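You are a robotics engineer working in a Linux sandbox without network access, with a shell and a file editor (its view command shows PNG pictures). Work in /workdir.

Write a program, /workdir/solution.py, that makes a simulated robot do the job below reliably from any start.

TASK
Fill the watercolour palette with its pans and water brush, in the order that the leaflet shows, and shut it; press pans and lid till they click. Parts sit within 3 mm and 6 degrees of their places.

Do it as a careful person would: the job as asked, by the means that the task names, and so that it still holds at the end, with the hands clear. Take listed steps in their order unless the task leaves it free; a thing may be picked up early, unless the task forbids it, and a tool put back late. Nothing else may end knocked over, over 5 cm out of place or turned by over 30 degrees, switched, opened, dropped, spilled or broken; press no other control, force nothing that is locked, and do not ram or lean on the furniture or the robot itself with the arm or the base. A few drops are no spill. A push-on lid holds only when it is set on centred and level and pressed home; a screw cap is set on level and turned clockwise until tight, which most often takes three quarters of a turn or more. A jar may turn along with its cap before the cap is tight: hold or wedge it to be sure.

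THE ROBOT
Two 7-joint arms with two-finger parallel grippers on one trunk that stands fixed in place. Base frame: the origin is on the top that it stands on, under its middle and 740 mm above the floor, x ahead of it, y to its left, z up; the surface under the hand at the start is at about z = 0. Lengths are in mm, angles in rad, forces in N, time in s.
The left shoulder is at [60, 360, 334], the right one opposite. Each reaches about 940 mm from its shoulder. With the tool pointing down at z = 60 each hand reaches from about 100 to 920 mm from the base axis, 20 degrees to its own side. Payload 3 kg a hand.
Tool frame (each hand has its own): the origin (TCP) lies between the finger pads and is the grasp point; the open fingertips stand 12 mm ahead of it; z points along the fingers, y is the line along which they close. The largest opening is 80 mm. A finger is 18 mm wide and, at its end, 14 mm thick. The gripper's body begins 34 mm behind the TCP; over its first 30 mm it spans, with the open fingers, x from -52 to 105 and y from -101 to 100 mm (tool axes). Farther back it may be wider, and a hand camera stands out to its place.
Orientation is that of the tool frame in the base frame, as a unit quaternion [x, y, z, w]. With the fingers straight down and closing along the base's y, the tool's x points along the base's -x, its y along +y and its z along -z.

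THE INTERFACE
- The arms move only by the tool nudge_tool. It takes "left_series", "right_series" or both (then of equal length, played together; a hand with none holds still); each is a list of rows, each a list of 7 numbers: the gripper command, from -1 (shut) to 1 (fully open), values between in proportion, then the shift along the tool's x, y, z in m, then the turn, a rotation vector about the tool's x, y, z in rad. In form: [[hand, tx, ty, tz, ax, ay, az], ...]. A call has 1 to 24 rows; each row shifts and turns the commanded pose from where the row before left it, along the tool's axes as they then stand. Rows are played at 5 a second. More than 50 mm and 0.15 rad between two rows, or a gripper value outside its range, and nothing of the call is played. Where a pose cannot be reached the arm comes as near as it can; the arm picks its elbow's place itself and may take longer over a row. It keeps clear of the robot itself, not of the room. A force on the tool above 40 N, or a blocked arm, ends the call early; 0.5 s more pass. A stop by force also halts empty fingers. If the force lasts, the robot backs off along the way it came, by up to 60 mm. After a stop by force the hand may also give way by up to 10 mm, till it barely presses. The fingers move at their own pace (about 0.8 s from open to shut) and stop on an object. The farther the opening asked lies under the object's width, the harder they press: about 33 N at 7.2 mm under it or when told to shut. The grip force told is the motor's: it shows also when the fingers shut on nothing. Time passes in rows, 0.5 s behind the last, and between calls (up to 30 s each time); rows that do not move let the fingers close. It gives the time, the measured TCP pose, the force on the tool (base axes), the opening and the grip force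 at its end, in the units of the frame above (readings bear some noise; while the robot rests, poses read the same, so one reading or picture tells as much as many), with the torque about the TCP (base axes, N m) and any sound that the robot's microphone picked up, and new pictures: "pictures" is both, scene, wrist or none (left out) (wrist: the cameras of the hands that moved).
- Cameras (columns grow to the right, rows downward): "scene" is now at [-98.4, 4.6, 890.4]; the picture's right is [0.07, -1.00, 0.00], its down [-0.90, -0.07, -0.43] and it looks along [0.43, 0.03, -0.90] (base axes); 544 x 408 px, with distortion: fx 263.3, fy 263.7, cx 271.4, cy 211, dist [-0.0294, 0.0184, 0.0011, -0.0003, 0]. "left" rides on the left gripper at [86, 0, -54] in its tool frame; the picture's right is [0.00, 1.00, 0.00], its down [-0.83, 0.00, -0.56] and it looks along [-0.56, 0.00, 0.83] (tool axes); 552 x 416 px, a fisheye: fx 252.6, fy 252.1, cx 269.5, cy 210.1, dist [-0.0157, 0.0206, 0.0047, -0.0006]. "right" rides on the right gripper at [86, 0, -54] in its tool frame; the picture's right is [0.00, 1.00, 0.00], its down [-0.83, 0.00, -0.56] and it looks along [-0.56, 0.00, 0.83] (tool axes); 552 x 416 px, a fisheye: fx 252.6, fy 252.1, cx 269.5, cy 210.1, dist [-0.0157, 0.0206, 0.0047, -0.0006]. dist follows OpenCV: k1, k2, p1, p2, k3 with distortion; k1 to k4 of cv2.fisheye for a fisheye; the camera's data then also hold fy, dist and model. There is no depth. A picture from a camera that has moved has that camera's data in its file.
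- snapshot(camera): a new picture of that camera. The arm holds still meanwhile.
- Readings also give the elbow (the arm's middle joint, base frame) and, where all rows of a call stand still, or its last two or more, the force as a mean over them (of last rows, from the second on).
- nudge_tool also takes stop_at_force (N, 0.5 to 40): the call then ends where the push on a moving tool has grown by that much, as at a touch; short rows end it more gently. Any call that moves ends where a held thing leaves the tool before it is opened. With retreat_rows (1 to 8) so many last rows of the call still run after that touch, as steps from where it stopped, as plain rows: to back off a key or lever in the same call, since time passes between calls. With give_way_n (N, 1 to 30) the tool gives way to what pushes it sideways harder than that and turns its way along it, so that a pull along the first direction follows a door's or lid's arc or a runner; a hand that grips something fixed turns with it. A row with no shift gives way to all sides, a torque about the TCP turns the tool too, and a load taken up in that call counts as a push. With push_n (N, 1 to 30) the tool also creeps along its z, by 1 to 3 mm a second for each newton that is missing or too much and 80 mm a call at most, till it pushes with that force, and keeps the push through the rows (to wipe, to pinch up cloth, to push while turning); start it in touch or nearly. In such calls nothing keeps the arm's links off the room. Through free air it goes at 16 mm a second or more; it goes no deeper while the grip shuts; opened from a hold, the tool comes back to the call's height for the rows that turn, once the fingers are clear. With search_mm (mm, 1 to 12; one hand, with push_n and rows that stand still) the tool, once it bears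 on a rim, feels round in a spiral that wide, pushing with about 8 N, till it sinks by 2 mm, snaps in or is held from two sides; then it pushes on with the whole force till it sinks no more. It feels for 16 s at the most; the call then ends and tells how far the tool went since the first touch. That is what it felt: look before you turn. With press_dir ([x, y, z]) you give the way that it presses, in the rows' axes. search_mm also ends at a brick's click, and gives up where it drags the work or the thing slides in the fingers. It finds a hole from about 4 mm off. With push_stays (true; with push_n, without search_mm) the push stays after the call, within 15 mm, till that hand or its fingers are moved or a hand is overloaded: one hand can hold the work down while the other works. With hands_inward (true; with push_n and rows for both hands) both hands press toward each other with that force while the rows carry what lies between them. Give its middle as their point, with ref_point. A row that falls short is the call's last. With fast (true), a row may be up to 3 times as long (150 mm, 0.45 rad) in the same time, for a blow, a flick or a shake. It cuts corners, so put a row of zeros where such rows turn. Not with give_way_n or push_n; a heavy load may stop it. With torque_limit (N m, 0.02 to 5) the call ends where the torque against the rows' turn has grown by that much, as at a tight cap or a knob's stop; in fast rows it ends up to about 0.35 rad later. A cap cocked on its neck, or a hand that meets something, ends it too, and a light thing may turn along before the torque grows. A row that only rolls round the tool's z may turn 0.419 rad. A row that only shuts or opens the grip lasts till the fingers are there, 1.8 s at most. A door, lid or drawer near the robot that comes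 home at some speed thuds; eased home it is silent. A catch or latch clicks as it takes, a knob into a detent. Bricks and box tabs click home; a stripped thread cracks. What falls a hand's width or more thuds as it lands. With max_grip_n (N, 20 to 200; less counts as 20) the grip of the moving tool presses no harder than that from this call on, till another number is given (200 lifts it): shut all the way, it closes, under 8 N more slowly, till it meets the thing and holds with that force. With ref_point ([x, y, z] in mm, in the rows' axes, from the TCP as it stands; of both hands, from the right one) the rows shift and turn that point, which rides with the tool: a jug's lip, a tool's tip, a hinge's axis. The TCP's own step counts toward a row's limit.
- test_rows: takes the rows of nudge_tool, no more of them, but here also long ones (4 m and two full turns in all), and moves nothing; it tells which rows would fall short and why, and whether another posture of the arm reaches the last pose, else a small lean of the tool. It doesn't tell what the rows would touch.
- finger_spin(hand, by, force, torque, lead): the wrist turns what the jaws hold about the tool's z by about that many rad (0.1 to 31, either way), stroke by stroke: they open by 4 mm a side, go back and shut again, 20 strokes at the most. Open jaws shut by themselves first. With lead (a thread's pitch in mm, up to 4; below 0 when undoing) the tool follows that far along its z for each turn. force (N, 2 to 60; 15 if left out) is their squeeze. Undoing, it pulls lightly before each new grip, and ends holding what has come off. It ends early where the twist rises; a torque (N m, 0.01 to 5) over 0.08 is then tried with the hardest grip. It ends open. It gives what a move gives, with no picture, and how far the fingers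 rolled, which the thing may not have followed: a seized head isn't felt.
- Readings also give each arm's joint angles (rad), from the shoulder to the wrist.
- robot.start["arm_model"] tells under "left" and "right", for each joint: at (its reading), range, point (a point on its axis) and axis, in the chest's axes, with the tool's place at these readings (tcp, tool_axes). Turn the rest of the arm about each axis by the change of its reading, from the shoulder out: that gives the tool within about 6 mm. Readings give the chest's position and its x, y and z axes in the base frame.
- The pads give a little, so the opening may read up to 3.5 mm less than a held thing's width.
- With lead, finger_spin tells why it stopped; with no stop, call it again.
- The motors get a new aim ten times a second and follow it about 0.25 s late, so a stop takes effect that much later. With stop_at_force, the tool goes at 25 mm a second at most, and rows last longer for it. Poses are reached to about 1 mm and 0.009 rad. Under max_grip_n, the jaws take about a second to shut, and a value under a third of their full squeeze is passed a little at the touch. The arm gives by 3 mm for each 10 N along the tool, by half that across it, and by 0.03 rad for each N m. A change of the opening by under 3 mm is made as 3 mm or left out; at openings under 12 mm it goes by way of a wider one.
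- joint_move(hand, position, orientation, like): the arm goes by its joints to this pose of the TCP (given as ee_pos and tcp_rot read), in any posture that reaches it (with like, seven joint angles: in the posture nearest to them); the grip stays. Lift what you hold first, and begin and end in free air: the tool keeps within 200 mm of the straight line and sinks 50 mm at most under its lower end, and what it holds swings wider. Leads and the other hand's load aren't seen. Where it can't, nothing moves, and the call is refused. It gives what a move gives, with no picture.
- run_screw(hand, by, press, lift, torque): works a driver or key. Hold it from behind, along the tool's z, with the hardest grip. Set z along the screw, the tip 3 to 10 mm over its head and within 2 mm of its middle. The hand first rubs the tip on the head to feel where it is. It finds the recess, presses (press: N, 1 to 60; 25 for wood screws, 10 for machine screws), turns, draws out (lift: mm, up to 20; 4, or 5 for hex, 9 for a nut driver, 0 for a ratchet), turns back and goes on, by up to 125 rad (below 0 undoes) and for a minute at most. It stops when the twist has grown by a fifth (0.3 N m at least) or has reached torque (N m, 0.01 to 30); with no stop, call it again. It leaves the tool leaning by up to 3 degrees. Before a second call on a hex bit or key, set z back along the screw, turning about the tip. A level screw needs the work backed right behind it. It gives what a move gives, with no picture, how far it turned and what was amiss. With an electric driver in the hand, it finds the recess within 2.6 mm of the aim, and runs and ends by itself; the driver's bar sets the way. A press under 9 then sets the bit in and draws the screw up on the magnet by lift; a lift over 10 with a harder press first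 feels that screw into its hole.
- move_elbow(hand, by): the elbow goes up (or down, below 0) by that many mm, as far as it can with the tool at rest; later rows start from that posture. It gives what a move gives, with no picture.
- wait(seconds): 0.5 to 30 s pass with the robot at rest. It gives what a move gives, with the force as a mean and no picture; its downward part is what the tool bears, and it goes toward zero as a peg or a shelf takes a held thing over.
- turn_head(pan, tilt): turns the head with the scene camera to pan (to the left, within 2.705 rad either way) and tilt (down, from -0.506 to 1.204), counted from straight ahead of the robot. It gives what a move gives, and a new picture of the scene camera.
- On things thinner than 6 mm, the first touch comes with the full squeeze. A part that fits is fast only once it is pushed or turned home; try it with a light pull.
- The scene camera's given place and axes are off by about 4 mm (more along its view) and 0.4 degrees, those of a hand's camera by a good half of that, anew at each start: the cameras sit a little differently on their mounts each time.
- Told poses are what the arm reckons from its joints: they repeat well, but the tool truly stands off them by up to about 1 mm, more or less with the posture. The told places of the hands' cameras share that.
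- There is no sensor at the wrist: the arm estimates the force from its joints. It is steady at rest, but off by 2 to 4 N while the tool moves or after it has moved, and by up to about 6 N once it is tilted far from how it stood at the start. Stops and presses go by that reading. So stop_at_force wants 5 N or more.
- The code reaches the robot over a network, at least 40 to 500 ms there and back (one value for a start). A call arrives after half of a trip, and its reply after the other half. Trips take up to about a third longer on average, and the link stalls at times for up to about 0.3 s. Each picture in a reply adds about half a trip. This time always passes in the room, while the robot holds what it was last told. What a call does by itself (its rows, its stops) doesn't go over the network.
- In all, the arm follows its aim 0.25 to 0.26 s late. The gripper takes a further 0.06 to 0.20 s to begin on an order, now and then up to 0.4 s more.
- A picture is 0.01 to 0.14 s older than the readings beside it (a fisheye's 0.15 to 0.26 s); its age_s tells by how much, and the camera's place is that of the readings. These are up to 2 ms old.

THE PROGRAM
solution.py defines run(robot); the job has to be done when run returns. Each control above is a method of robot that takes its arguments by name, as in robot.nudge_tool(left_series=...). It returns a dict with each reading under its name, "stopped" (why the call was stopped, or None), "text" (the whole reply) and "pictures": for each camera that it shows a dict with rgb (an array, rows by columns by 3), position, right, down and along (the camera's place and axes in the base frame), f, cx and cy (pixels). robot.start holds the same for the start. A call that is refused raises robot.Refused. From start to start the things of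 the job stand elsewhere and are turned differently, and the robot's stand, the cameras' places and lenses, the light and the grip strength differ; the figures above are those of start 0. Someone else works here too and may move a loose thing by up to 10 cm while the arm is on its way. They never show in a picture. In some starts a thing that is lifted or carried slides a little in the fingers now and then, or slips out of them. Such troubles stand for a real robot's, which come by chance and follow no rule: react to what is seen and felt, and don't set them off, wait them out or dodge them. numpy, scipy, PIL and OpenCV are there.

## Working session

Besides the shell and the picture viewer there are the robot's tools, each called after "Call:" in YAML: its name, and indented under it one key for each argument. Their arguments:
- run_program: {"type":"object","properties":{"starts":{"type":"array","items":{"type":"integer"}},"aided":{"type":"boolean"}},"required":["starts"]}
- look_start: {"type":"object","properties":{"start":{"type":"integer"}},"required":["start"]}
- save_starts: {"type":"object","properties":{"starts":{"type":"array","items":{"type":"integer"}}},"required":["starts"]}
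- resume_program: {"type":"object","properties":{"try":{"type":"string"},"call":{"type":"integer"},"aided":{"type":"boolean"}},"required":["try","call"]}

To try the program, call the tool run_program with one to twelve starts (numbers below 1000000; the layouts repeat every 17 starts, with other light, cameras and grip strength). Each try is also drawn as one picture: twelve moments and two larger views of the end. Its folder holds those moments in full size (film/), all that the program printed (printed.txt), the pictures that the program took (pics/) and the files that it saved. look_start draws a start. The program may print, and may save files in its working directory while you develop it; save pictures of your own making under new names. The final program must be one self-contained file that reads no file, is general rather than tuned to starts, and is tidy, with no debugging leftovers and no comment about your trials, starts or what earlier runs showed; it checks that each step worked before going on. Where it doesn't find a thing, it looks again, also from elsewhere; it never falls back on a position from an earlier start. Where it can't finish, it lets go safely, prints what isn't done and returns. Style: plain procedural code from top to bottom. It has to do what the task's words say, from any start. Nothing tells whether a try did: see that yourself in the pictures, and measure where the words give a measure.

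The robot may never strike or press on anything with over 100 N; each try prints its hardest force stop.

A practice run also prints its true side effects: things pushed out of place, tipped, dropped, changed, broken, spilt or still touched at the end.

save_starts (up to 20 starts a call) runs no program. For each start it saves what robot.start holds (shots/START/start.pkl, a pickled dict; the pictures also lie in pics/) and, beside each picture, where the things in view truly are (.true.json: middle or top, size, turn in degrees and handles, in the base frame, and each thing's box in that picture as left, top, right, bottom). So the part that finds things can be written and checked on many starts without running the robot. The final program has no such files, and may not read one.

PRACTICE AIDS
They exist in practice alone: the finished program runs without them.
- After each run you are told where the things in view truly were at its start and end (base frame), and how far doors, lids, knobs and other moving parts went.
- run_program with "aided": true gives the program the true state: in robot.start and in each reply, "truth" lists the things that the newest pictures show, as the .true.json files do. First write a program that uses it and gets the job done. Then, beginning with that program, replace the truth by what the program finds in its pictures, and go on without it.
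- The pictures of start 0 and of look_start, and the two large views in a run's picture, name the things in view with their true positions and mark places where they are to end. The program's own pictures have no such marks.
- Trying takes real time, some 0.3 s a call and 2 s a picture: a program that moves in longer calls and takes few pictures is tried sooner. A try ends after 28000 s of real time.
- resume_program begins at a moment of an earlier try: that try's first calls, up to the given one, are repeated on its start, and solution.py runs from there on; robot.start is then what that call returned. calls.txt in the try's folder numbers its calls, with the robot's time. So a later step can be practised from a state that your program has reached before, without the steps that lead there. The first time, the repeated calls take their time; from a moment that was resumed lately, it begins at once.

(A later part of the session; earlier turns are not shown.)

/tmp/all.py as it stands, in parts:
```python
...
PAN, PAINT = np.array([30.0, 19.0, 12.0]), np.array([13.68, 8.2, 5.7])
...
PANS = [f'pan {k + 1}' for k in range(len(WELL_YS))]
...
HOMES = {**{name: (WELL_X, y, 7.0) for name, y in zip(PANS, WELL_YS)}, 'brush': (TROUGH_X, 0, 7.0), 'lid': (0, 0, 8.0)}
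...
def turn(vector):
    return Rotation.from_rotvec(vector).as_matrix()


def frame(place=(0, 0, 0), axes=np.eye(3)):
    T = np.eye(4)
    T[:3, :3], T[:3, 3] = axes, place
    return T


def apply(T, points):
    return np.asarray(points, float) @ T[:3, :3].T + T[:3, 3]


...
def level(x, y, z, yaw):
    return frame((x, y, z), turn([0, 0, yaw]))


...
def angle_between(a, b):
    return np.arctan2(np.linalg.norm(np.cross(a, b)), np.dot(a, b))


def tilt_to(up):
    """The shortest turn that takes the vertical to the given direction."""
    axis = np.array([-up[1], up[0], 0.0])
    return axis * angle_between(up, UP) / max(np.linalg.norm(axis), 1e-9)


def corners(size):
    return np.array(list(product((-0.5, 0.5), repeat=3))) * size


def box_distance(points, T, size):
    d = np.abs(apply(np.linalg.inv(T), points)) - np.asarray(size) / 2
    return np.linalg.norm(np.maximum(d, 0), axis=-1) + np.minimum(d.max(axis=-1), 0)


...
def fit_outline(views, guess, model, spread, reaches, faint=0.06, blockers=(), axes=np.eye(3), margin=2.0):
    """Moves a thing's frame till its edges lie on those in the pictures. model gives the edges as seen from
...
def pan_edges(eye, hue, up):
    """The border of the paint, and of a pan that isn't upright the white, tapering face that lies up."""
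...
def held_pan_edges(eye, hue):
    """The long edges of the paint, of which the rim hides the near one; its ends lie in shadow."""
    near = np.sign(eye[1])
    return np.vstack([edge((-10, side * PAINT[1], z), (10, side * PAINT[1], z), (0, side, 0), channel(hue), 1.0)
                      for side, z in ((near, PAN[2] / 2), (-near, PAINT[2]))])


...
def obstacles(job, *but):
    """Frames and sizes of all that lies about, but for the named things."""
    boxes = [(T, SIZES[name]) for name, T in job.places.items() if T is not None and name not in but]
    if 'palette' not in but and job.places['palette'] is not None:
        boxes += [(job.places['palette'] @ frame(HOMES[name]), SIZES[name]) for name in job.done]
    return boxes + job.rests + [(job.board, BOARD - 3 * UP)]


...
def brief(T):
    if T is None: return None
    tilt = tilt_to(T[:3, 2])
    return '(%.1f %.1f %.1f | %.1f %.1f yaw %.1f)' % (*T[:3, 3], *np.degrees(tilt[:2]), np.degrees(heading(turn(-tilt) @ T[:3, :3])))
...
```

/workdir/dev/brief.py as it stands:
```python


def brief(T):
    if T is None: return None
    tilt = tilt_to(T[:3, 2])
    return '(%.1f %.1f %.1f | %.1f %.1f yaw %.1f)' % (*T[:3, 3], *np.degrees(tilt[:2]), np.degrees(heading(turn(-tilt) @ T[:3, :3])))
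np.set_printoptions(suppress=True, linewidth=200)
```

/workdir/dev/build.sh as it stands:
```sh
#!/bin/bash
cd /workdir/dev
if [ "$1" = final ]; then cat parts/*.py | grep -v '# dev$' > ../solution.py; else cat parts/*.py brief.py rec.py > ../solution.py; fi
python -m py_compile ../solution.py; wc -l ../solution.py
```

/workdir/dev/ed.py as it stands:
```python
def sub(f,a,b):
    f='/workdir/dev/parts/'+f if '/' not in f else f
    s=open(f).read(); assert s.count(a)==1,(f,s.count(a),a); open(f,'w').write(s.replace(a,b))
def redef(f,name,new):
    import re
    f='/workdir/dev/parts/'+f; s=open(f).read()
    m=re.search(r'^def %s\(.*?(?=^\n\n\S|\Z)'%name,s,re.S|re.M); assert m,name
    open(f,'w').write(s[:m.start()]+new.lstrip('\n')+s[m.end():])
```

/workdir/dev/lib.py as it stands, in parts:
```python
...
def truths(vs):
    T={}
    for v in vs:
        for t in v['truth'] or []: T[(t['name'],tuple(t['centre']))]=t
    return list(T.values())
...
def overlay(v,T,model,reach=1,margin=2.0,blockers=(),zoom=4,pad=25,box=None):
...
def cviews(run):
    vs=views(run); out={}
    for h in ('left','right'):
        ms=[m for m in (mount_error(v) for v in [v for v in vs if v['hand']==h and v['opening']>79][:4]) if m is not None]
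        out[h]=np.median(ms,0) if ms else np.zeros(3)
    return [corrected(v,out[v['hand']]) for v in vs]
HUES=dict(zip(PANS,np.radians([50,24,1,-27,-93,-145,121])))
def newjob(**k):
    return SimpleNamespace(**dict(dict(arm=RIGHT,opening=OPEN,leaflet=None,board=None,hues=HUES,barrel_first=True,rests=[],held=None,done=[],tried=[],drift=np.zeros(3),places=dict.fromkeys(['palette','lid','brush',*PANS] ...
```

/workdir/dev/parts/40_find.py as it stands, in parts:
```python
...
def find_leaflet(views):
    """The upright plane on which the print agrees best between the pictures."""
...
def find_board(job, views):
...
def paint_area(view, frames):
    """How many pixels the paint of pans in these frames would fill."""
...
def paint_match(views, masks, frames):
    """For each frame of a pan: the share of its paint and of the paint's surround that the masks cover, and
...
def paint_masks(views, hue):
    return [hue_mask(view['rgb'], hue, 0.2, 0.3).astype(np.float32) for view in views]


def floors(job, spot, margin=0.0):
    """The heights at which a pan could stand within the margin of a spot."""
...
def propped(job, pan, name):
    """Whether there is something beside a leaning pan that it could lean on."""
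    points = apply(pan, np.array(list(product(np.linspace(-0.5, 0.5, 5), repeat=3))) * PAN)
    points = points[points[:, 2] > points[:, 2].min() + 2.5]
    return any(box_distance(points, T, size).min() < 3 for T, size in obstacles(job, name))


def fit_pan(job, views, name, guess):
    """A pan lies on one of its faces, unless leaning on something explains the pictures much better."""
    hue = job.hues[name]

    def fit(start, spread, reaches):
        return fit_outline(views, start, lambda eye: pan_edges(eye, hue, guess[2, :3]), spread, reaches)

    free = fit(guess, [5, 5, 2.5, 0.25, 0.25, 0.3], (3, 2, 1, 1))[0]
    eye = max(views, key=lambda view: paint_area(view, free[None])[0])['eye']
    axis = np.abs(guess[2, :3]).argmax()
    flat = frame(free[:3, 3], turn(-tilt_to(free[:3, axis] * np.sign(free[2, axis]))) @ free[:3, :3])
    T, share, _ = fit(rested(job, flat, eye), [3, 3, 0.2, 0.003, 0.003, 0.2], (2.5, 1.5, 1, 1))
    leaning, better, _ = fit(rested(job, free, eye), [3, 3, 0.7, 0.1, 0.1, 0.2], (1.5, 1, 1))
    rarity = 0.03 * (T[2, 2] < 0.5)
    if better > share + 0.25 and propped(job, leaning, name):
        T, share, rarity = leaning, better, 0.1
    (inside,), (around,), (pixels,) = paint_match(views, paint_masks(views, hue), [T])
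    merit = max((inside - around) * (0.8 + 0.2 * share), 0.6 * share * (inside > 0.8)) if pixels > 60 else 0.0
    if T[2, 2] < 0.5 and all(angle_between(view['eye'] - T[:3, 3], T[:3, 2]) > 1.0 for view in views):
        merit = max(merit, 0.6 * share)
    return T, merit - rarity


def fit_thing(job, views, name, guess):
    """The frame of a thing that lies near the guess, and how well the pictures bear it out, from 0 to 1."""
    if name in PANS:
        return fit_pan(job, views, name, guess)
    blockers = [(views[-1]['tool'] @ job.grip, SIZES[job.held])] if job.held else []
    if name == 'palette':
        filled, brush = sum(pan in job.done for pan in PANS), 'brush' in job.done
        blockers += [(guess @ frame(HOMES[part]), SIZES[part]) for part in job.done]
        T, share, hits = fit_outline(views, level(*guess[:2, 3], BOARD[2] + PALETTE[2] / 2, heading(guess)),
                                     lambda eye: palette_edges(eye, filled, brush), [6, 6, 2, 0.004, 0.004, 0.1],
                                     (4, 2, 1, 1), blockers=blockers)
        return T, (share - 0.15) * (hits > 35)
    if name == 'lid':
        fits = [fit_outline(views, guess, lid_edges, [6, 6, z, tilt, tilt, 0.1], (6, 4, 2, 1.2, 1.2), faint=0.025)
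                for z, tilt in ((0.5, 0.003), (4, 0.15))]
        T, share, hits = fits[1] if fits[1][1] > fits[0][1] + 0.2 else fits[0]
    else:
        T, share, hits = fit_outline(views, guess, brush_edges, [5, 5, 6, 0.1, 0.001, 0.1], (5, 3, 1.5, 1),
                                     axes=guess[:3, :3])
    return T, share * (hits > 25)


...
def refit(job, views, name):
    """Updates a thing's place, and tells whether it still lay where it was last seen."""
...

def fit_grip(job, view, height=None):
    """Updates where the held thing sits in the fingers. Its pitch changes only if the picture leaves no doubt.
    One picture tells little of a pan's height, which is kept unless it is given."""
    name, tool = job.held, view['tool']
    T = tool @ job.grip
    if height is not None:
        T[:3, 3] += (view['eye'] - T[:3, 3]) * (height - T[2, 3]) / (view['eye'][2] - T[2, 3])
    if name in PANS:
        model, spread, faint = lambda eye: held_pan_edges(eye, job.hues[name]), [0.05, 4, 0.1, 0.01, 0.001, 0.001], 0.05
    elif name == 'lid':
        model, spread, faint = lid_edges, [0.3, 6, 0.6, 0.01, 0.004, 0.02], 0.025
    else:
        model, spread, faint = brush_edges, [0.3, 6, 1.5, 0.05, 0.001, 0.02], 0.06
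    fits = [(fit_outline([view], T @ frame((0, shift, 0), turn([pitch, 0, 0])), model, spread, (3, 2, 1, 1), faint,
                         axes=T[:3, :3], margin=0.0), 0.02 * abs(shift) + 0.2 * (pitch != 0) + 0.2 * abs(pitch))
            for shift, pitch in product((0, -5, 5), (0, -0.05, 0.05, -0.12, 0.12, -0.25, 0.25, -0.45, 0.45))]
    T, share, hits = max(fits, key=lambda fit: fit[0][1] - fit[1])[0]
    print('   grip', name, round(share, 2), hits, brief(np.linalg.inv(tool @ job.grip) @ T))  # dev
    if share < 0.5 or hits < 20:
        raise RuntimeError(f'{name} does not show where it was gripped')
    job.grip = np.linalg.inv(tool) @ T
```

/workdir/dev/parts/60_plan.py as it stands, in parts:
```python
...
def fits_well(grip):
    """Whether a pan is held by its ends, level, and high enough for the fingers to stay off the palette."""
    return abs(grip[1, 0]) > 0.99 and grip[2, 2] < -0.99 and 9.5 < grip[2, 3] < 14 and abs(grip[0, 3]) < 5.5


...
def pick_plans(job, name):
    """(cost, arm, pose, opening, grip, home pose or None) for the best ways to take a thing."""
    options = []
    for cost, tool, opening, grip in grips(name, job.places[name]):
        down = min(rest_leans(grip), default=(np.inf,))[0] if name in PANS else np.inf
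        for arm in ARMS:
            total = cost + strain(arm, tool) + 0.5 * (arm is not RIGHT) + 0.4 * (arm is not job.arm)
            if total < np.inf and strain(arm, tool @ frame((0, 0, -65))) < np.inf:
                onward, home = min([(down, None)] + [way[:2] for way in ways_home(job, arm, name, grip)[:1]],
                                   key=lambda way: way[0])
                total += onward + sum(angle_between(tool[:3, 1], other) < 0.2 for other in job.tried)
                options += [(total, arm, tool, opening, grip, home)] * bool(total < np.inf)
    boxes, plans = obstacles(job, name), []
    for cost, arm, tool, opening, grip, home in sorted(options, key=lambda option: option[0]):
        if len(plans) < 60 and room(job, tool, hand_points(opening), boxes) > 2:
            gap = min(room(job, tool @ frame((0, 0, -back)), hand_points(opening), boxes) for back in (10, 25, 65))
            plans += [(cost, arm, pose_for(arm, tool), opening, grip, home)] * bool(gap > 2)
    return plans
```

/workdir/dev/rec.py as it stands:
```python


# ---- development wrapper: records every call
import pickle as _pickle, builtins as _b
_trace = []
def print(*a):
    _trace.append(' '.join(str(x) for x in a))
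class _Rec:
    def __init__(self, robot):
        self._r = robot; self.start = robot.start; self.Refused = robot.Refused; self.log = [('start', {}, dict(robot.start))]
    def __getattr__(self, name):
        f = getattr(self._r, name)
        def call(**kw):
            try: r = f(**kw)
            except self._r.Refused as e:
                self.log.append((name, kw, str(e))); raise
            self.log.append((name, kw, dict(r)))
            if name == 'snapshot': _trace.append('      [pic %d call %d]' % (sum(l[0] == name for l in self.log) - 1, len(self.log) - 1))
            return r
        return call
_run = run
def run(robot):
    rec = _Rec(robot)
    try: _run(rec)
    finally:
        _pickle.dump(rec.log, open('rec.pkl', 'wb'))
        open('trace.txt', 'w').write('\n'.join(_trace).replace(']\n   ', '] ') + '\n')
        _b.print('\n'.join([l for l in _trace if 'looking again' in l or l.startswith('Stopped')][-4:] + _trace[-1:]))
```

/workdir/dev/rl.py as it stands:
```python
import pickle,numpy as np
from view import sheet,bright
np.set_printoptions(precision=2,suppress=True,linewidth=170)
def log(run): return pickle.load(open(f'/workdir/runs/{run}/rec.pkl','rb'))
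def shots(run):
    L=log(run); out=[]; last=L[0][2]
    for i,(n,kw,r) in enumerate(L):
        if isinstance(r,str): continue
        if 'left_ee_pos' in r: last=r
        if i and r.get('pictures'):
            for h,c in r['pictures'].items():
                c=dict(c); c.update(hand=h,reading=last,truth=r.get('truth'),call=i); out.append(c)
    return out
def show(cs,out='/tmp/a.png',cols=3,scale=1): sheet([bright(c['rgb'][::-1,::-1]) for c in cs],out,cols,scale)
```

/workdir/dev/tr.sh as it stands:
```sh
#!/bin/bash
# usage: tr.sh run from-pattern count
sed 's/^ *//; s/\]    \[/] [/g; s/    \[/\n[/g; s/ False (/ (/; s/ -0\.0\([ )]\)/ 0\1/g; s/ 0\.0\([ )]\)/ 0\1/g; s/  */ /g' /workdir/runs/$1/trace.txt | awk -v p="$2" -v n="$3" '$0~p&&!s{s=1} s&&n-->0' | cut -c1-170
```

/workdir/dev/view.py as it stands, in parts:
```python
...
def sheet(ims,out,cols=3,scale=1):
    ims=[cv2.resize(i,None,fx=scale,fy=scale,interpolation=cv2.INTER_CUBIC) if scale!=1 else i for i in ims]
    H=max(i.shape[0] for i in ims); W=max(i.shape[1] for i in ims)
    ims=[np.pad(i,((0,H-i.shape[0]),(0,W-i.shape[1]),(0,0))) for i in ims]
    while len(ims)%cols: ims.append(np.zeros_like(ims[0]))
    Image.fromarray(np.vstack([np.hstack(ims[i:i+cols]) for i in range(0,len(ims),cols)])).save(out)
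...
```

View /tmp/a.png

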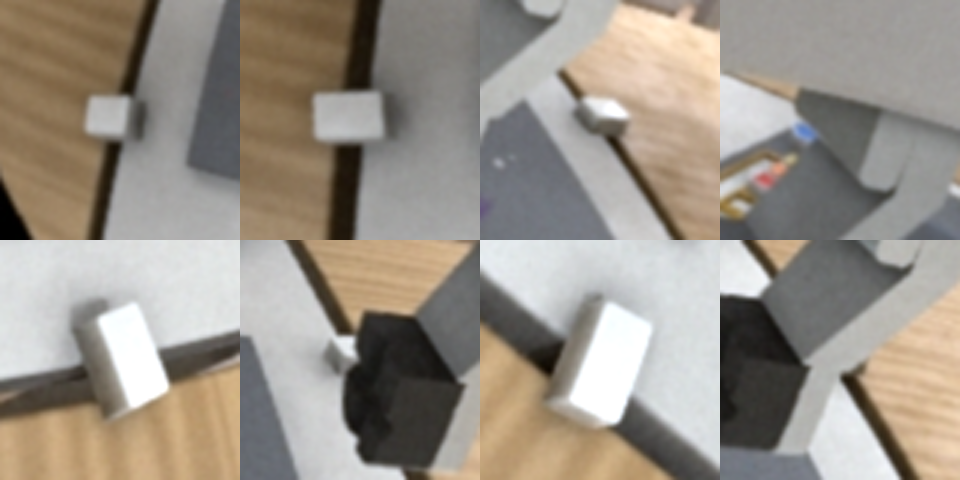

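```bash
cd /workdir/dev; python - <<'E'
from ed import *
redef('40_find.py','rested','''
def foot(pan):
    points = apply(pan, corners(PAN))
    return points[points[:, 2] < points[:, 2].min() + 0.1].mean(axis=0)


def along_sight(T, eye, rise):
    """A frame moved along the line of sight till it lies so much higher."""
    return frame(T[:3, 3] + (eye - T[:3, 3]) * rise / (eye[2] - T[2, 3]), T[:3, :3])
''')
redef('40_find.py','fit_pan','''
def fit_pan(job, views, name, guess):
    """The best of the ways in which a pan near the guess could rest: on a face, or leaning on something."""
    hue, axis = job.hues[name], np.abs(guess[2, :3]).argmax()
    masks = paint_masks(views, hue)

    def fit(start, spread, reaches):
        return fit_outline(views, start, lambda eye: pan_edges(eye, hue, guess[2, :3]), spread, reaches)[:2]

    free = fit(guess, [5, 5, 2.5, 0.25, 0.25, 0.3], (3, 2, 1, 1))[0]
    eye = max(views, key=lambda view: paint_area(view, free[None])[0])['eye']
    flat = frame(free[:3, 3], turn(-tilt_to(free[:3, axis] * np.sign(free[2, axis]))) @ free[:3, :3])
    fits = [(guess, 0.0)]
    for start, spread in ((flat, [3, 3, 0.2, 0.003, 0.003, 0.2]), (free, [3, 3, 0.7, 0.1, 0.1, 0.2])):
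        for floor in floors(job, foot(start), 5):
            T, share = fit(along_sight(start, eye, floor - foot(start)[2]), spread, (2.5, 1.5, 1, 1))
            (inside,), (around,), (pixels,) = paint_match(views, masks, [T])
            merit = max((inside - around) * (0.6 + 0.4 * share), 0.6 * share * (inside > 0.8)) * (pixels > 60)
            if T[2, 2] < 0.5 and all(angle_between(view['eye'] - T[:3, 3], T[:3, 2]) > 1.0 for view in views):
                merit = max(merit, 0.6 * share)
            rarity = 0.03 * (T[2, 2] < 0.5) + 0.08 * (start is free) + 0.06 * (abs(floor - foot(guess)[2]) > 2)
            if floor in floors(job, foot(T), 2) and (start is flat or propped(job, T, name)):
                fits.append((T, merit - rarity))
    return max(fits, key=lambda fit: fit[1])
''')
redef('40_find.py','fit_grip','''
def fit_grip(job, view, height=None):
    """Updates where the held thing sits in the fingers. Its pitch changes only if the picture leaves no doubt.
    One picture tells little of a pan's height: unless that is given, a pan that shows much lower has slid down."""
    name, tool = job.held, view['tool']
    before = tool @ job.grip
    if name in PANS:
        model, spread, faint = lambda eye: held_pan_edges(eye, job.hues[name]), [0.05, 4, 0.1, 0.005, 0.001, 0.001], 0.05
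    elif name == 'lid':
        model, spread, faint = lid_edges, [0.3, 6, 0.6, 0.01, 0.004, 0.02], 0.025
    else:
        model, spread, faint = brush_edges, [0.3, 6, 1.5, 0.05, 0.001, 0.02], 0.06
    fits = [(fit_outline([view], before @ frame((0, shift, 0), turn([pitch, 0, 0])), model, spread, (3, 2, 1, 1), faint,
                         axes=before[:3, :3], margin=0.0), 0.02 * abs(shift) + 0.2 * (pitch != 0) + 0.2 * abs(pitch))
            for shift, pitch in product((0, -5, 5), (0, -0.05, 0.05, -0.12, 0.12, -0.25, 0.25, -0.45, 0.45))]
    T, share, hits = max(fits, key=lambda fit: fit[0][1] - fit[1])[0]
    nearer, ray = (T[:3, 3] - before[:3, 3]) @ tool[:3, 0], view['eye'] - T[:3, 3]
    if height is not None:
        T = along_sight(T, view['eye'], height - T[2, 3])
    elif name in PANS and nearer > 1.3:
        T = along_sight(T, view['eye'], -nearer * ray[2] / (ray @ tool[:3, 0]))
    print('   grip', name, round(share, 2), hits, brief(np.linalg.inv(tool @ job.grip) @ T))  # dev
    if share < 0.5 or hits < 20:
        raise RuntimeError(f'{name} does not show where it was gripped')
    job.grip = np.linalg.inv(tool) @ T
''')
sub('60_plan.py','9.5 < grip[2, 3] < 14 and','9.5 < grip[2, 3] < 15.5 and')
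sub('60_plan.py','total += onward + sum(','total += onward + 0.5 * sum(')
E
cat > t7.py <<'E'
from lib import *
vs=cviews('012_start3')
job=newjob(); job.leaflet=find_leaflet(vs[1:6]); job.board=find_board(job,vs[1:4]); print(brief(job.leaflet),brief(job.board))
for n in job.places: refit(job,vs[1:4],n)
print([(t['centre'],t['tilt']) for t in truths(vs[1:4]) if t['name'].endswith(' pan')])
P=dict(job.places)
for n,ii in (('pan 3',(32,33)),('pan 3',(34,)),('pan 3',(36,37)),('pan 4',(45,46)),('pan 4',(47,)),('pan 4',(48,49)),('pan 4',(53,54)),('pan 4',(55,56))):
    job.places=dict(P)
    for k in range(len(ii)): refit(job,[vs[i] for i in ii[:k+1]],n)
vs=cviews('012_start0')
job=newjob(); job.leaflet=find_leaflet(vs[1:6]); job.board=find_board(job,vs[1:4]); job.places['palette']=level(260.8,140,11,0)
for i,k in ((11,0),(20,1),(26,2),(32,3),(38,4),(44,4),(52,4)):
    job.done=PANS[:k]; job.places[PANS[k]]=job.places['palette']@frame(HOMES[PANS[k]]); refit(job,[vs[i]],PANS[k])
E
time python t7.py
```

```text
(528.0 200.0 0.0 | 1.3 -65.0 yaw 1.1) (339.4 190.2 3.2 | 0.1 -0.1 yaw 0.0)
   refit palette 0 True (259.5 190.5 11.0 | 0.2 0.3 yaw 0.1)
   refit lid 0 True (359.7 190.4 15.1 | 0.0 -2.9 yaw 0.0)
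   refit brush 0 True (435.4 190.4 24.9 | 0.7 -0.0 yaw 0.5)
   refit pan 1 0 True (459.3 25.1 12.1 | 0.0 0.0 yaw 162.5)
   refit pan 2 0 True (317.4 49.3 12.1 | 0.0 0.0 yaw 16.4)
   refit pan 3 0 True (320.4 -51.6 9.3 | 16.9 2.8 yaw 85.3)
   refit pan 4 0 True (252.6 429.3 10.5 | -27.7 -5.9 yaw 16.1)
   refit pan 5 0 True (263.4 0.2 12.0 | 0.0 -0.0 yaw 148.5)
   refit pan 6 0 True (236.4 349.4 12.1 | 0.0 -0.0 yaw -65.4)
   refit pan 7 0 True (368.6 379.6 12.1 | -0.0 0.0 yaw -48.5)
[([460.0, 25.0, 12.0], 0), ([318.0, 49.0, 12.0], 0), ([321.0, -52.0, 9.0], 14), ([253.0, 429.0, 10.0], 27), ([264.0, 0.0, 12.0], 0), ([237.0, 349.0, 12.0], 0), ([369.0, 379.0, 12.0], 0)]
   refit pan 3 0.92 False (321.3 -52.0 9.6 | 13.6 -0.1 yaw 84.1)
   refit pan 3 0.54 False (322.5 -46.3 6.1 | -0.0 -0.0 yaw 81.9)
   refit pan 3 0.92 False (321.7 -51.7 9.5 | 13.5 -1.3 yaw 84.1)
   refit pan 3 0.92 False (320.6 -51.2 9.7 | 14.3 0.1 yaw 84.4)
   refit pan 3 0.92 False (320.7 -51.4 9.1 | 13.7 -0.8 yaw 84.3)
   refit pan 4 0.92 False (252.7 429.7 10.4 | -30.7 -8.6 yaw 15.3)
   refit pan 4 0.61 False (252.1 431.6 6.1 | 0.0 0.0 yaw 16.5)
   refit pan 4 0.92 False (252.1 430.3 10.6 | -31.6 -10.0 yaw 15.9)
   refit pan 4 0.81 False (251.6 431.9 6.0 | -0.0 -0.0 yaw 15.5)
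   refit pan 4 0.66 False (251.6 432.1 6.1 | 0.0 -0.0 yaw 15.1)
   refit pan 4 0.57 False (252.1 426.5 6.0 | -0.0 0.0 yaw 15.3)
   refit pan 4 0.37 False None
   refit pan 4 0.92 False (251.9 430.8 10.2 | -30.5 -8.6 yaw 15.7)
   refit pan 4 0.82 False (252.2 430.8 9.8 | -31.6 -12.3 yaw 17.1)
   refit pan 1 0.6 False (268.1 214.0 18.4 | -0.0 0.0 yaw -0.2)
   refit pan 2 1.0 False (268.9 189.7 18.4 | -0.0 0.0 yaw -0.1)
   refit pan 3 1.0 False (269.0 165.1 18.4 | -0.0 0.0 yaw -0.0)
   refit pan 4 1.0 False (269.0 140.5 18.5 | -0.0 0.0 yaw -0.2)
   refit pan 5 0.93 False (267.8 115.1 18.5 | 0.0 -0.0 yaw 1.6)
   refit pan 5 0.93 False (266.8 114.4 18.5 | -0.0 0.0 yaw -0.0)
   refit pan 5 0.93 False (265.8 116.2 18.5 | -0.0 -0.0 yaw 0.2)
real	0m12.781s
user	0m12.234s
sys	0m0.756s
```

```bash
cd /workdir/dev; cat > t7.py <<'E'
from lib import *
import lib
src=open('/workdir/dev/parts/40_find.py').read()
i=src.index('def fit_pan'); j=src.index('def fit_thing')
exec(src[i:j].replace("            if floor in floors(","            print('      ',floor,brief(T),round(share,2),round(inside,2),round(around,2),foot(T),floors(job,foot(T),2),propped(job,T,name))\n            if floor in floors("),lib.__dict__)
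vs=cviews('012_start3')
job=newjob(); job.leaflet=find_leaflet(vs[1:6]); job.board=find_board(job,vs[1:4])
P={'pan 3':frame((321.3,-52,9.6),turn([0.237,0,0])@turn([0,0,1.47])),'pan 4':frame((252.7,429.7,10.4),turn(np.radians([-30.7,-8.6,0]))@turn([0,0,0.27]))}
ims=[]
for n,ii in (('pan 3',(32,33)),('pan 4',(45,46)),('pan 4',(48,)),('pan 4',(53,))):
    print(n,ii,lib.fit_pan(job,[vs[i] for i in ii],n,P[n])[1])
    ims+=[overlay(vs[i],P[n],lambda e:pan_edges(e,HUES[n],P[n][2,:3]),reach=2,box=(400,330)) for i in ii]
sheet(ims,'/tmp/a.png',3)
E
time python t7.py
```

```text
       0.0 (322.5 -46.3 6.1 | -0.0 -0.0 yaw 82.1) 0.55 1.0 0.33 [322.51 -46.34   0.09] [0.0] True
       0.0 (321.4 -52.4 10.4 | 13.2 -0.7 yaw 84.1) 1.0 1.0 0.0 [329.39 -66.48   1.02] [0.0] False
pan 3 (32, 33) 0.5505236928405426
       0.0 (252.0 431.6 6.1 | 0.0 0.0 yaw 16.5) 0.47 0.77 0.0 [252.03 431.62   0.09] [0.0] True
       0.0 (252.3 429.7 11.7 | -30.6 -8.1 yaw 15.6) 1.0 1.0 0.0 [265.37 438.49   1.5 ] [0.0] False
pan 4 (45, 46) 0.6087950704953267
       0.0 (251.6 431.9 6.0 | -0.0 -0.0 yaw 15.4) 0.58 0.99 0.0 [251.56 431.9    0.02] [0.0] True
       0.0 (252.1 430.3 10.3 | -30.2 -8.1 yaw 15.7) 1.0 1.0 0.0 [265.12 439.12   0.19] [0.0] True
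pan 4 (48,) 0.9199999686717047
       0.0 (252.1 426.5 6.0 | -0.0 0.0 yaw 15.3) 0.5 1.0 0.29 [252.12 426.46   0.01] [0.0] True
       0.0 (252.2 430.4 10.4 | -32.2 -7.2 yaw 14.8) 1.0 1.0 0.0 [265.33 438.66  -0.09] [0.0] False
pan 4 (53,) 0.5714285412787657
real	0m3.507s
user	0m3.331s
sys	0m0.369s
```

View /tmp/a.png

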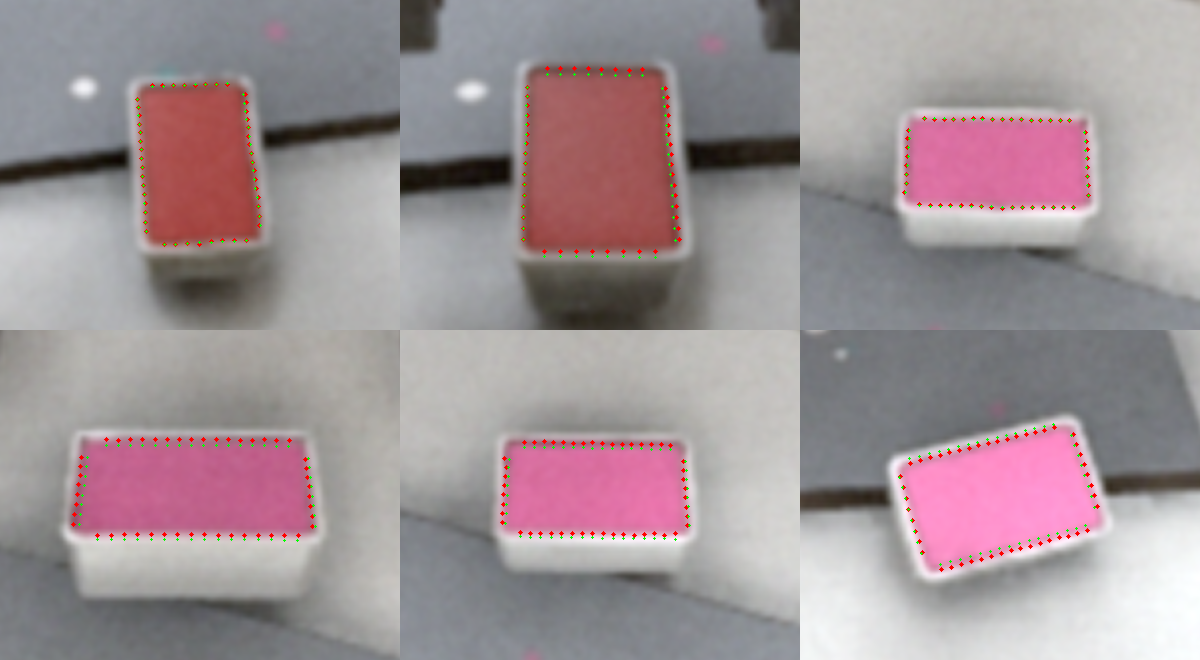

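```bash
cd /workdir/dev; python - <<'E'
from ed import *
redef('40_find.py','propped','''
def propped(job, pan, name):
    """Whether there is something beside a leaning pan that it could lean on."""
    return any(T[2, 3] + size[2] / 2 > foot(pan)[2] + 2 and box_distance(apply(pan, corners(PAN)), T, size).min() < 8
               for T, size in obstacles(job, name))
''')
E
./build.sh
```

```text
1354 ../solution.py
```

Call:
run_program:
  starts: [0,3]
  aided: true

```text
start 0: the program ran to its end; ended at 287 s after 292 calls; force stops 0; side effects: none; picture: runs/013_start0/film.png
truly, at the start (base frame, mm): water brush middle [436.0, 140.0, 24.0], turned -180.0 degrees; watercolour pan middle [235.0, -87.0, 12.0], turned 156.0 degrees; watercolour pan middle [228.0, 308.0, 12.0], turned 96.0 degrees; watercolour pan middle [244.0, -33.0, 12.0], turned -159.0 degrees; watercolour pan middle [396.0, 329.0, 12.0], turned -135.0 degrees; watercolour pan middle [355.0, -3.0, 12.0], turned -105.0 degrees; watercolour pan middle [446.0, 296.0, 12.0], turned 103.0 degrees; watercolour pan middle [436.0, 247.0, 12.0], turned -98.0 degrees; palette lid middle [360.0, 140.0, 16.0], turned -90.0 degrees; pocket palette leaflet middle [613.0, 56.0, 133.0], turned -91.0 degrees; small board middle [340.0, 140.0, 12.0], turned -90.0 degrees; watercolour palette middle [260.0, 140.0, 11.0], turned -90.0 degrees; yellow t-shirt middle [310.0, -298.0, 18.0], its own corners (two of the hem, then the upper outer ends) [[355.0, -234.0, 1.0], [324.0, -174.0, 2.0], [250.0, -244.0, 44.0], [391.0, -228.0, 16.0]], the middle of its top edge [318.0, -383.0, 34.0], 29% lying open
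truly, at the end (base frame, mm): water brush middle [244.0, 144.0, 18.0], turned -180.0 degrees; watercolour pan middle [269.0, 217.0, 18.0], turned 90.0 degrees; watercolour pan middle [269.0, 192.0, 18.0], turned 90.0 degrees; watercolour pan middle [269.0, 167.0, 18.0], turned -90.0 degrees; watercolour pan middle [269.0, 142.0, 18.0], turned -90.0 degrees; watercolour pan middle [269.0, 117.0, 18.0], turned -90.0 degrees; watercolour pan middle [269.0, 92.0, 18.0], turned 90.0 degrees; watercolour pan middle [269.0, 67.0, 18.0], turned -90.0 degrees; palette lid middle [261.0, 142.0, 19.0], turned -90.0 degrees; watercolour palette middle [261.0, 142.0, 11.0], turned -90.0 degrees; small board middle [340.0, 141.0, 12.0], turned -90.0 degrees; pocket palette leaflet middle [613.0, 56.0, 133.0], turned -91.0 degrees; yellow t-shirt middle [310.0, -298.0, 18.0], its own corners (two of the hem, then the upper outer ends) [[355.0, -234.0, 1.0], [324.0, -174.0, 2.0], [250.0, -244.0, 44.0], [391.0, -228.0, 16.0]], the middle of its top edge [318.0, -383.0, 34.0], 29% lying open
The palette is filled and shut.

start 3: the program ran to its end; ended at 334 s after 328 calls; force stops 0; side effects: none; picture: runs/013_start3/film.png
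truly, at the start (base frame, mm): water brush middle [436.0, 190.0, 24.0], turned -180.0 degrees; watercolour pan middle [460.0, 25.0, 12.0], turned -108.0 degrees; watercolour pan middle [318.0, 49.0, 12.0], turned -74.0 degrees; watercolour pan middle [321.0, -52.0, 9.0], turned -6.0 degrees; watercolour pan middle [253.0, 429.0, 10.0], turned -74.0 degrees; watercolour pan middle [264.0, 0.0, 12.0], turned 58.0 degrees; watercolour pan middle [237.0, 349.0, 12.0], turned 24.0 degrees; watercolour pan middle [369.0, 379.0, 12.0], turned 41.0 degrees; palette lid middle [360.0, 190.0, 16.0], turned -90.0 degrees; pocket palette leaflet middle [619.0, 188.0, 133.0], turned -88.0 degrees; small board middle [340.0, 190.0, 12.0], turned -90.0 degrees; watercolour palette middle [260.0, 190.0, 11.0], turned -90.0 degrees; yellow t-shirt middle [310.0, -248.0, 18.0], its own corners (two of the hem, then the upper outer ends) [[355.0, -184.0, 1.0], [324.0, -124.0, 2.0], [250.0, -194.0, 44.0], [391.0, -178.0, 16.0]], the middle of its top edge [318.0, -333.0, 34.0], 29% lying open
truly, at the end (base frame, mm): water brush middle [243.0, 192.0, 18.0], turned 180.0 degrees; watercolour pan middle [269.0, 268.0, 18.0], turned -90.0 degrees; watercolour pan middle [268.0, 243.0, 18.0], turned -90.0 degrees; watercolour pan middle [268.0, 218.0, 18.0], turned -90.0 degrees; watercolour pan middle [268.0, 193.0, 18.0], turned -90.0 degrees; watercolour pan middle [268.0, 168.0, 18.0], turned -90.0 degrees; watercolour pan middle [268.0, 143.0, 18.0], turned -89.0 degrees; watercolour pan middle [268.0, 118.0, 18.0], turned 90.0 degrees; palette lid middle [260.0, 193.0, 19.0], turned -90.0 degrees; watercolour palette middle [260.0, 193.0, 11.0], turned -90.0 degrees; small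 board middle [340.0, 190.0, 12.0], turned -90.0 degrees; pocket palette leaflet middle [619.0, 188.0, 133.0], turned -88.0 degrees
The palette is filled and shut.
```

```bash
cd /workdir/dev; ./tr.sh 013_start0 'DONE pan 7' 60;  ./tr.sh 013_start3 'DONE pan 7' 60; grep -h 'sink\|grip' ../runs/013_start3/trace.txt | grep -o 'sink.*\]\|grip.*' | cut -c1-60 | awk '/sink/ || $6+0>1.2 || $7+0>1.2 || $7+0<-1.2 || $8+0<-1'
```

```text
DONE pan 7 240.4
plan brush R -0.11 [434.83 140.57 32.59 0.01 0. 1.58] 30 [243.1 141.64 36.47 -0. -0. 1.58] [pic 54 call 243] refit brush 0.94 (436.0 139.8 24.6 | 0.8 0 yaw 0.3)
[pic 55 call 245] refit brush 0.85 (435.7 139.7 24.5 | 0.8 0 yaw 0.3)
held brush 10.7 (-0.6 0 8.0 | 0 179.4 yaw -90.0)
[pic 56 call 249] grip brush 0.8 75 (0.1 0 -0.5 | -1.1 0 yaw 0.2)
[pic 57 call 252] grip brush 0.68 65 (-0.0 0 -0.1 | -0.1 0 yaw 0.1)
refit palette 0.53 (260.1 141.7 11.5 | 0 0.0 yaw 0.4)
[pic 58 call 254] grip brush 0.81 76 (0.0 0 -0.3 | -0.6 0 yaw -0.1)
refit palette 0.83 (259.8 141.7 11.5 | 0 -0.0 yaw 0.4)
[pic 59 call 256] grip brush 0.87 82 (0.0 0 0.4 | 0.7 0 yaw 0)
refit palette 0.85 (260.0 141.9 12.6 | 0 0 yaw 0.5)
[pic 60 call 260] refit palette 0.69 (260.4 141.5 11.4 | -0.1 0 yaw 0.3)
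refit brush 1.0 (243.4 142.7 19.1 | 0.5 0 yaw 0.2)
sits brush (0.0 1.3 0.7 | 0.6 0 yaw -0.1)
DONE brush 259.8
plan lid R 0.07 [358.08 139.73 26.2 -0. -0.04 1.57] 80 [260.37 141.53 30.35 -0. 0. 1.58] [pic 61 call 265] refit palette 0.84 (260.5 141.6 11.1 | -0.1 0 yaw 0.3)
[pic 62 call 268] refit lid 0.92 (360.2 139.9 15.0 | -0.2 -2.4 yaw 0.2)
[pic 63 call 270] refit lid 0.78 (360.0 139.6 14.9 | -0.3 -2.3 yaw 0.3)
held lid 59.5 (-0.2 0 11.2 | 0 179.9 yaw -90.0)
[pic 64 call 274] grip lid 0.8 128 (-0.3 -0.6 0.3 | -0.3 0 yaw 0.3)
[pic 65 call 277] grip lid 0.86 137 (-0.0 0 -0.1 | 0 0.0 yaw 0)
[pic 66 call 279] grip lid 0.8 127 (0.0 0 0.1 | 0.1 0 yaw 0)
sink (0, 0, 0) [-0.218 0.141 3.944 0.004 0.002 0.006] [0.2, 0.8, 1.4] press [261.4, 141.7, 33.0] [-1.9, -0.3, 4.0] False
press [261.5, 141.9, 31.2] [-3.1, -0.1, 6.2] False
press [261.2, 142.1, 30.7] [-3.7, -1.3, 10.8] False
press [261.2, 142.1, 30.0] [-5.4, -5.3, 13.4] True
[pic 67 call 291] refit lid 0.85 (261.1 142.2 19.2 | -0.1 0 yaw 0.4)
sits lid (0.6 0.6 0 | 0 0 yaw 0.1)
DONE lid 285.7
The palette is filled and shut.
DONE pan 7 279.2
plan brush R 0.29 [435.58 190.18 33.05 0.01 -0. 1.58] 30 [242.41 192.85 36.37 0. -0. 1.57] [pic 58 call 279] refit brush 0.95 (436.5 190.7 24.9 | 1.3 0 yaw 0)
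[pic 59 call 281] refit brush 0.81 (436.3 190.8 23.9 | 1.6 0 yaw 0)
held brush 10.7 (-0.2 0 7.8 | 0 -179.7 yaw -90.0)
[pic 60 call 285] grip brush 0.78 81 (0.2 -0.7 0.7 | -0.7 0 yaw 0)
[pic 61 call 288] grip brush 0.76 77 (-0.2 0 0.0 | 0.2 0 yaw 0.3)
refit palette 0.79 (259.4 192.5 11.5 | 0 -0.0 yaw 0.1)
[pic 62 call 290] grip brush 0.86 89 (0.0 -0.1 -1.1 | -2.3 0 yaw -0.2)
refit palette 0.82 (260.0 192.2 11.4 | 0.1 0 yaw 0)
[pic 63 call 292] grip brush 0.9 93 (0.0 0 0.1 | 0.2 0 yaw 0)
refit palette 0.83 (259.8 192.3 11.6 | 0 0 yaw -0.1)
[pic 64 call 296] refit palette 0.67 (260.4 192.7 10.4 | 0 0.1 yaw -0.2)
refit brush 1.0 (243.4 192.3 18.5 | 0.9 0 yaw -0.3)
sits brush (-0.0 -0.4 1.1 | 0.9 -0.1 yaw -0.1)
DONE brush 310.0
plan lid R 0.08 [359.2 190.28 26.11 -0. -0.05 1.57] 80 [260.4 192.68 29.36 -0. 0. 1.57] [pic 65 call 301] refit palette 0.85 (260.3 192.6 10.9 | 0.2 0 yaw -0.1)
[pic 66 call 304] refit lid 0.91 (360.7 190.7 15.0 | 0 -2.7 yaw -0.2)
[pic 67 call 306] refit lid 0.8 (360.6 190.3 15.0 | 0.1 -2.7 yaw -0.2)
held lid 59.6 (0.4 0 10.9 | 0 -179.9 yaw -90.0)
[pic 68 call 310] grip lid 0.65 108 (-0.3 0.3 0.8 | -0.3 0 yaw 0)
[pic 69 call 313] grip lid 0.8 132 (-0.2 0 -0.1 | 0 0 yaw 0.2)
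[pic 70 call 315] grip lid 0.83 134 (0.1 0 0.2 | 0.2 0 yaw -0.1)
sink (0, 0, 0) [-0.041 -0.016 4.127 0.004 -0.002 -0. ] [0.1, 0.2, 1.7] press [261.0, 192.2, 30.4] [-1.3, -2.0, 4.3] False
press [261.0, 192.2, 29.8] [-1.3, -2.2, 7.9] False
press [261.1, 192.2, 29.5] [-2.6, -4.9, 13.6] False
press [260.8, 192.1, 28.3] [-4.6, -8.2, 16.9] True
[pic 71 call 327] refit lid 0.84 (260.5 193.0 18.3 | 0.3 0 yaw -0.1)
sits lid (0.2 0.4 -0.6 | 0.1 0 yaw 0)
DONE lid 333.4
The palette is filled and shut.
sink (0, 0, 0) [0.512 0.547 1.935 0.006 0.    0.005] [0.4, 1
sink (0, 0, 0) [-0.592  0.511  1.658  0.002  0.005  0.002] [
sink (0, 0, 0) [ 0.27  -0.198  1.64  -0.003 -0.005 -0.004] [
sink (0, 0, 0) [ 0.088 -0.564  1.955 -0.001  0.002  0.004] [
sink (0, 0, 0) [-0.163 -0.686  2.114 -0.003 -0.006  0.002] [
sink (0, 0, 0) [ 0.289  0.12   1.581 -0.007 -0.006  0.003] [
sink (0, 0, 0) [ 0.439 -0.098  1.372  0.    -0.003 -0.001] [
sink (0, 0, 0) [-0.041 -0.016  4.127  0.004 -0.002 -0.   ] [
```

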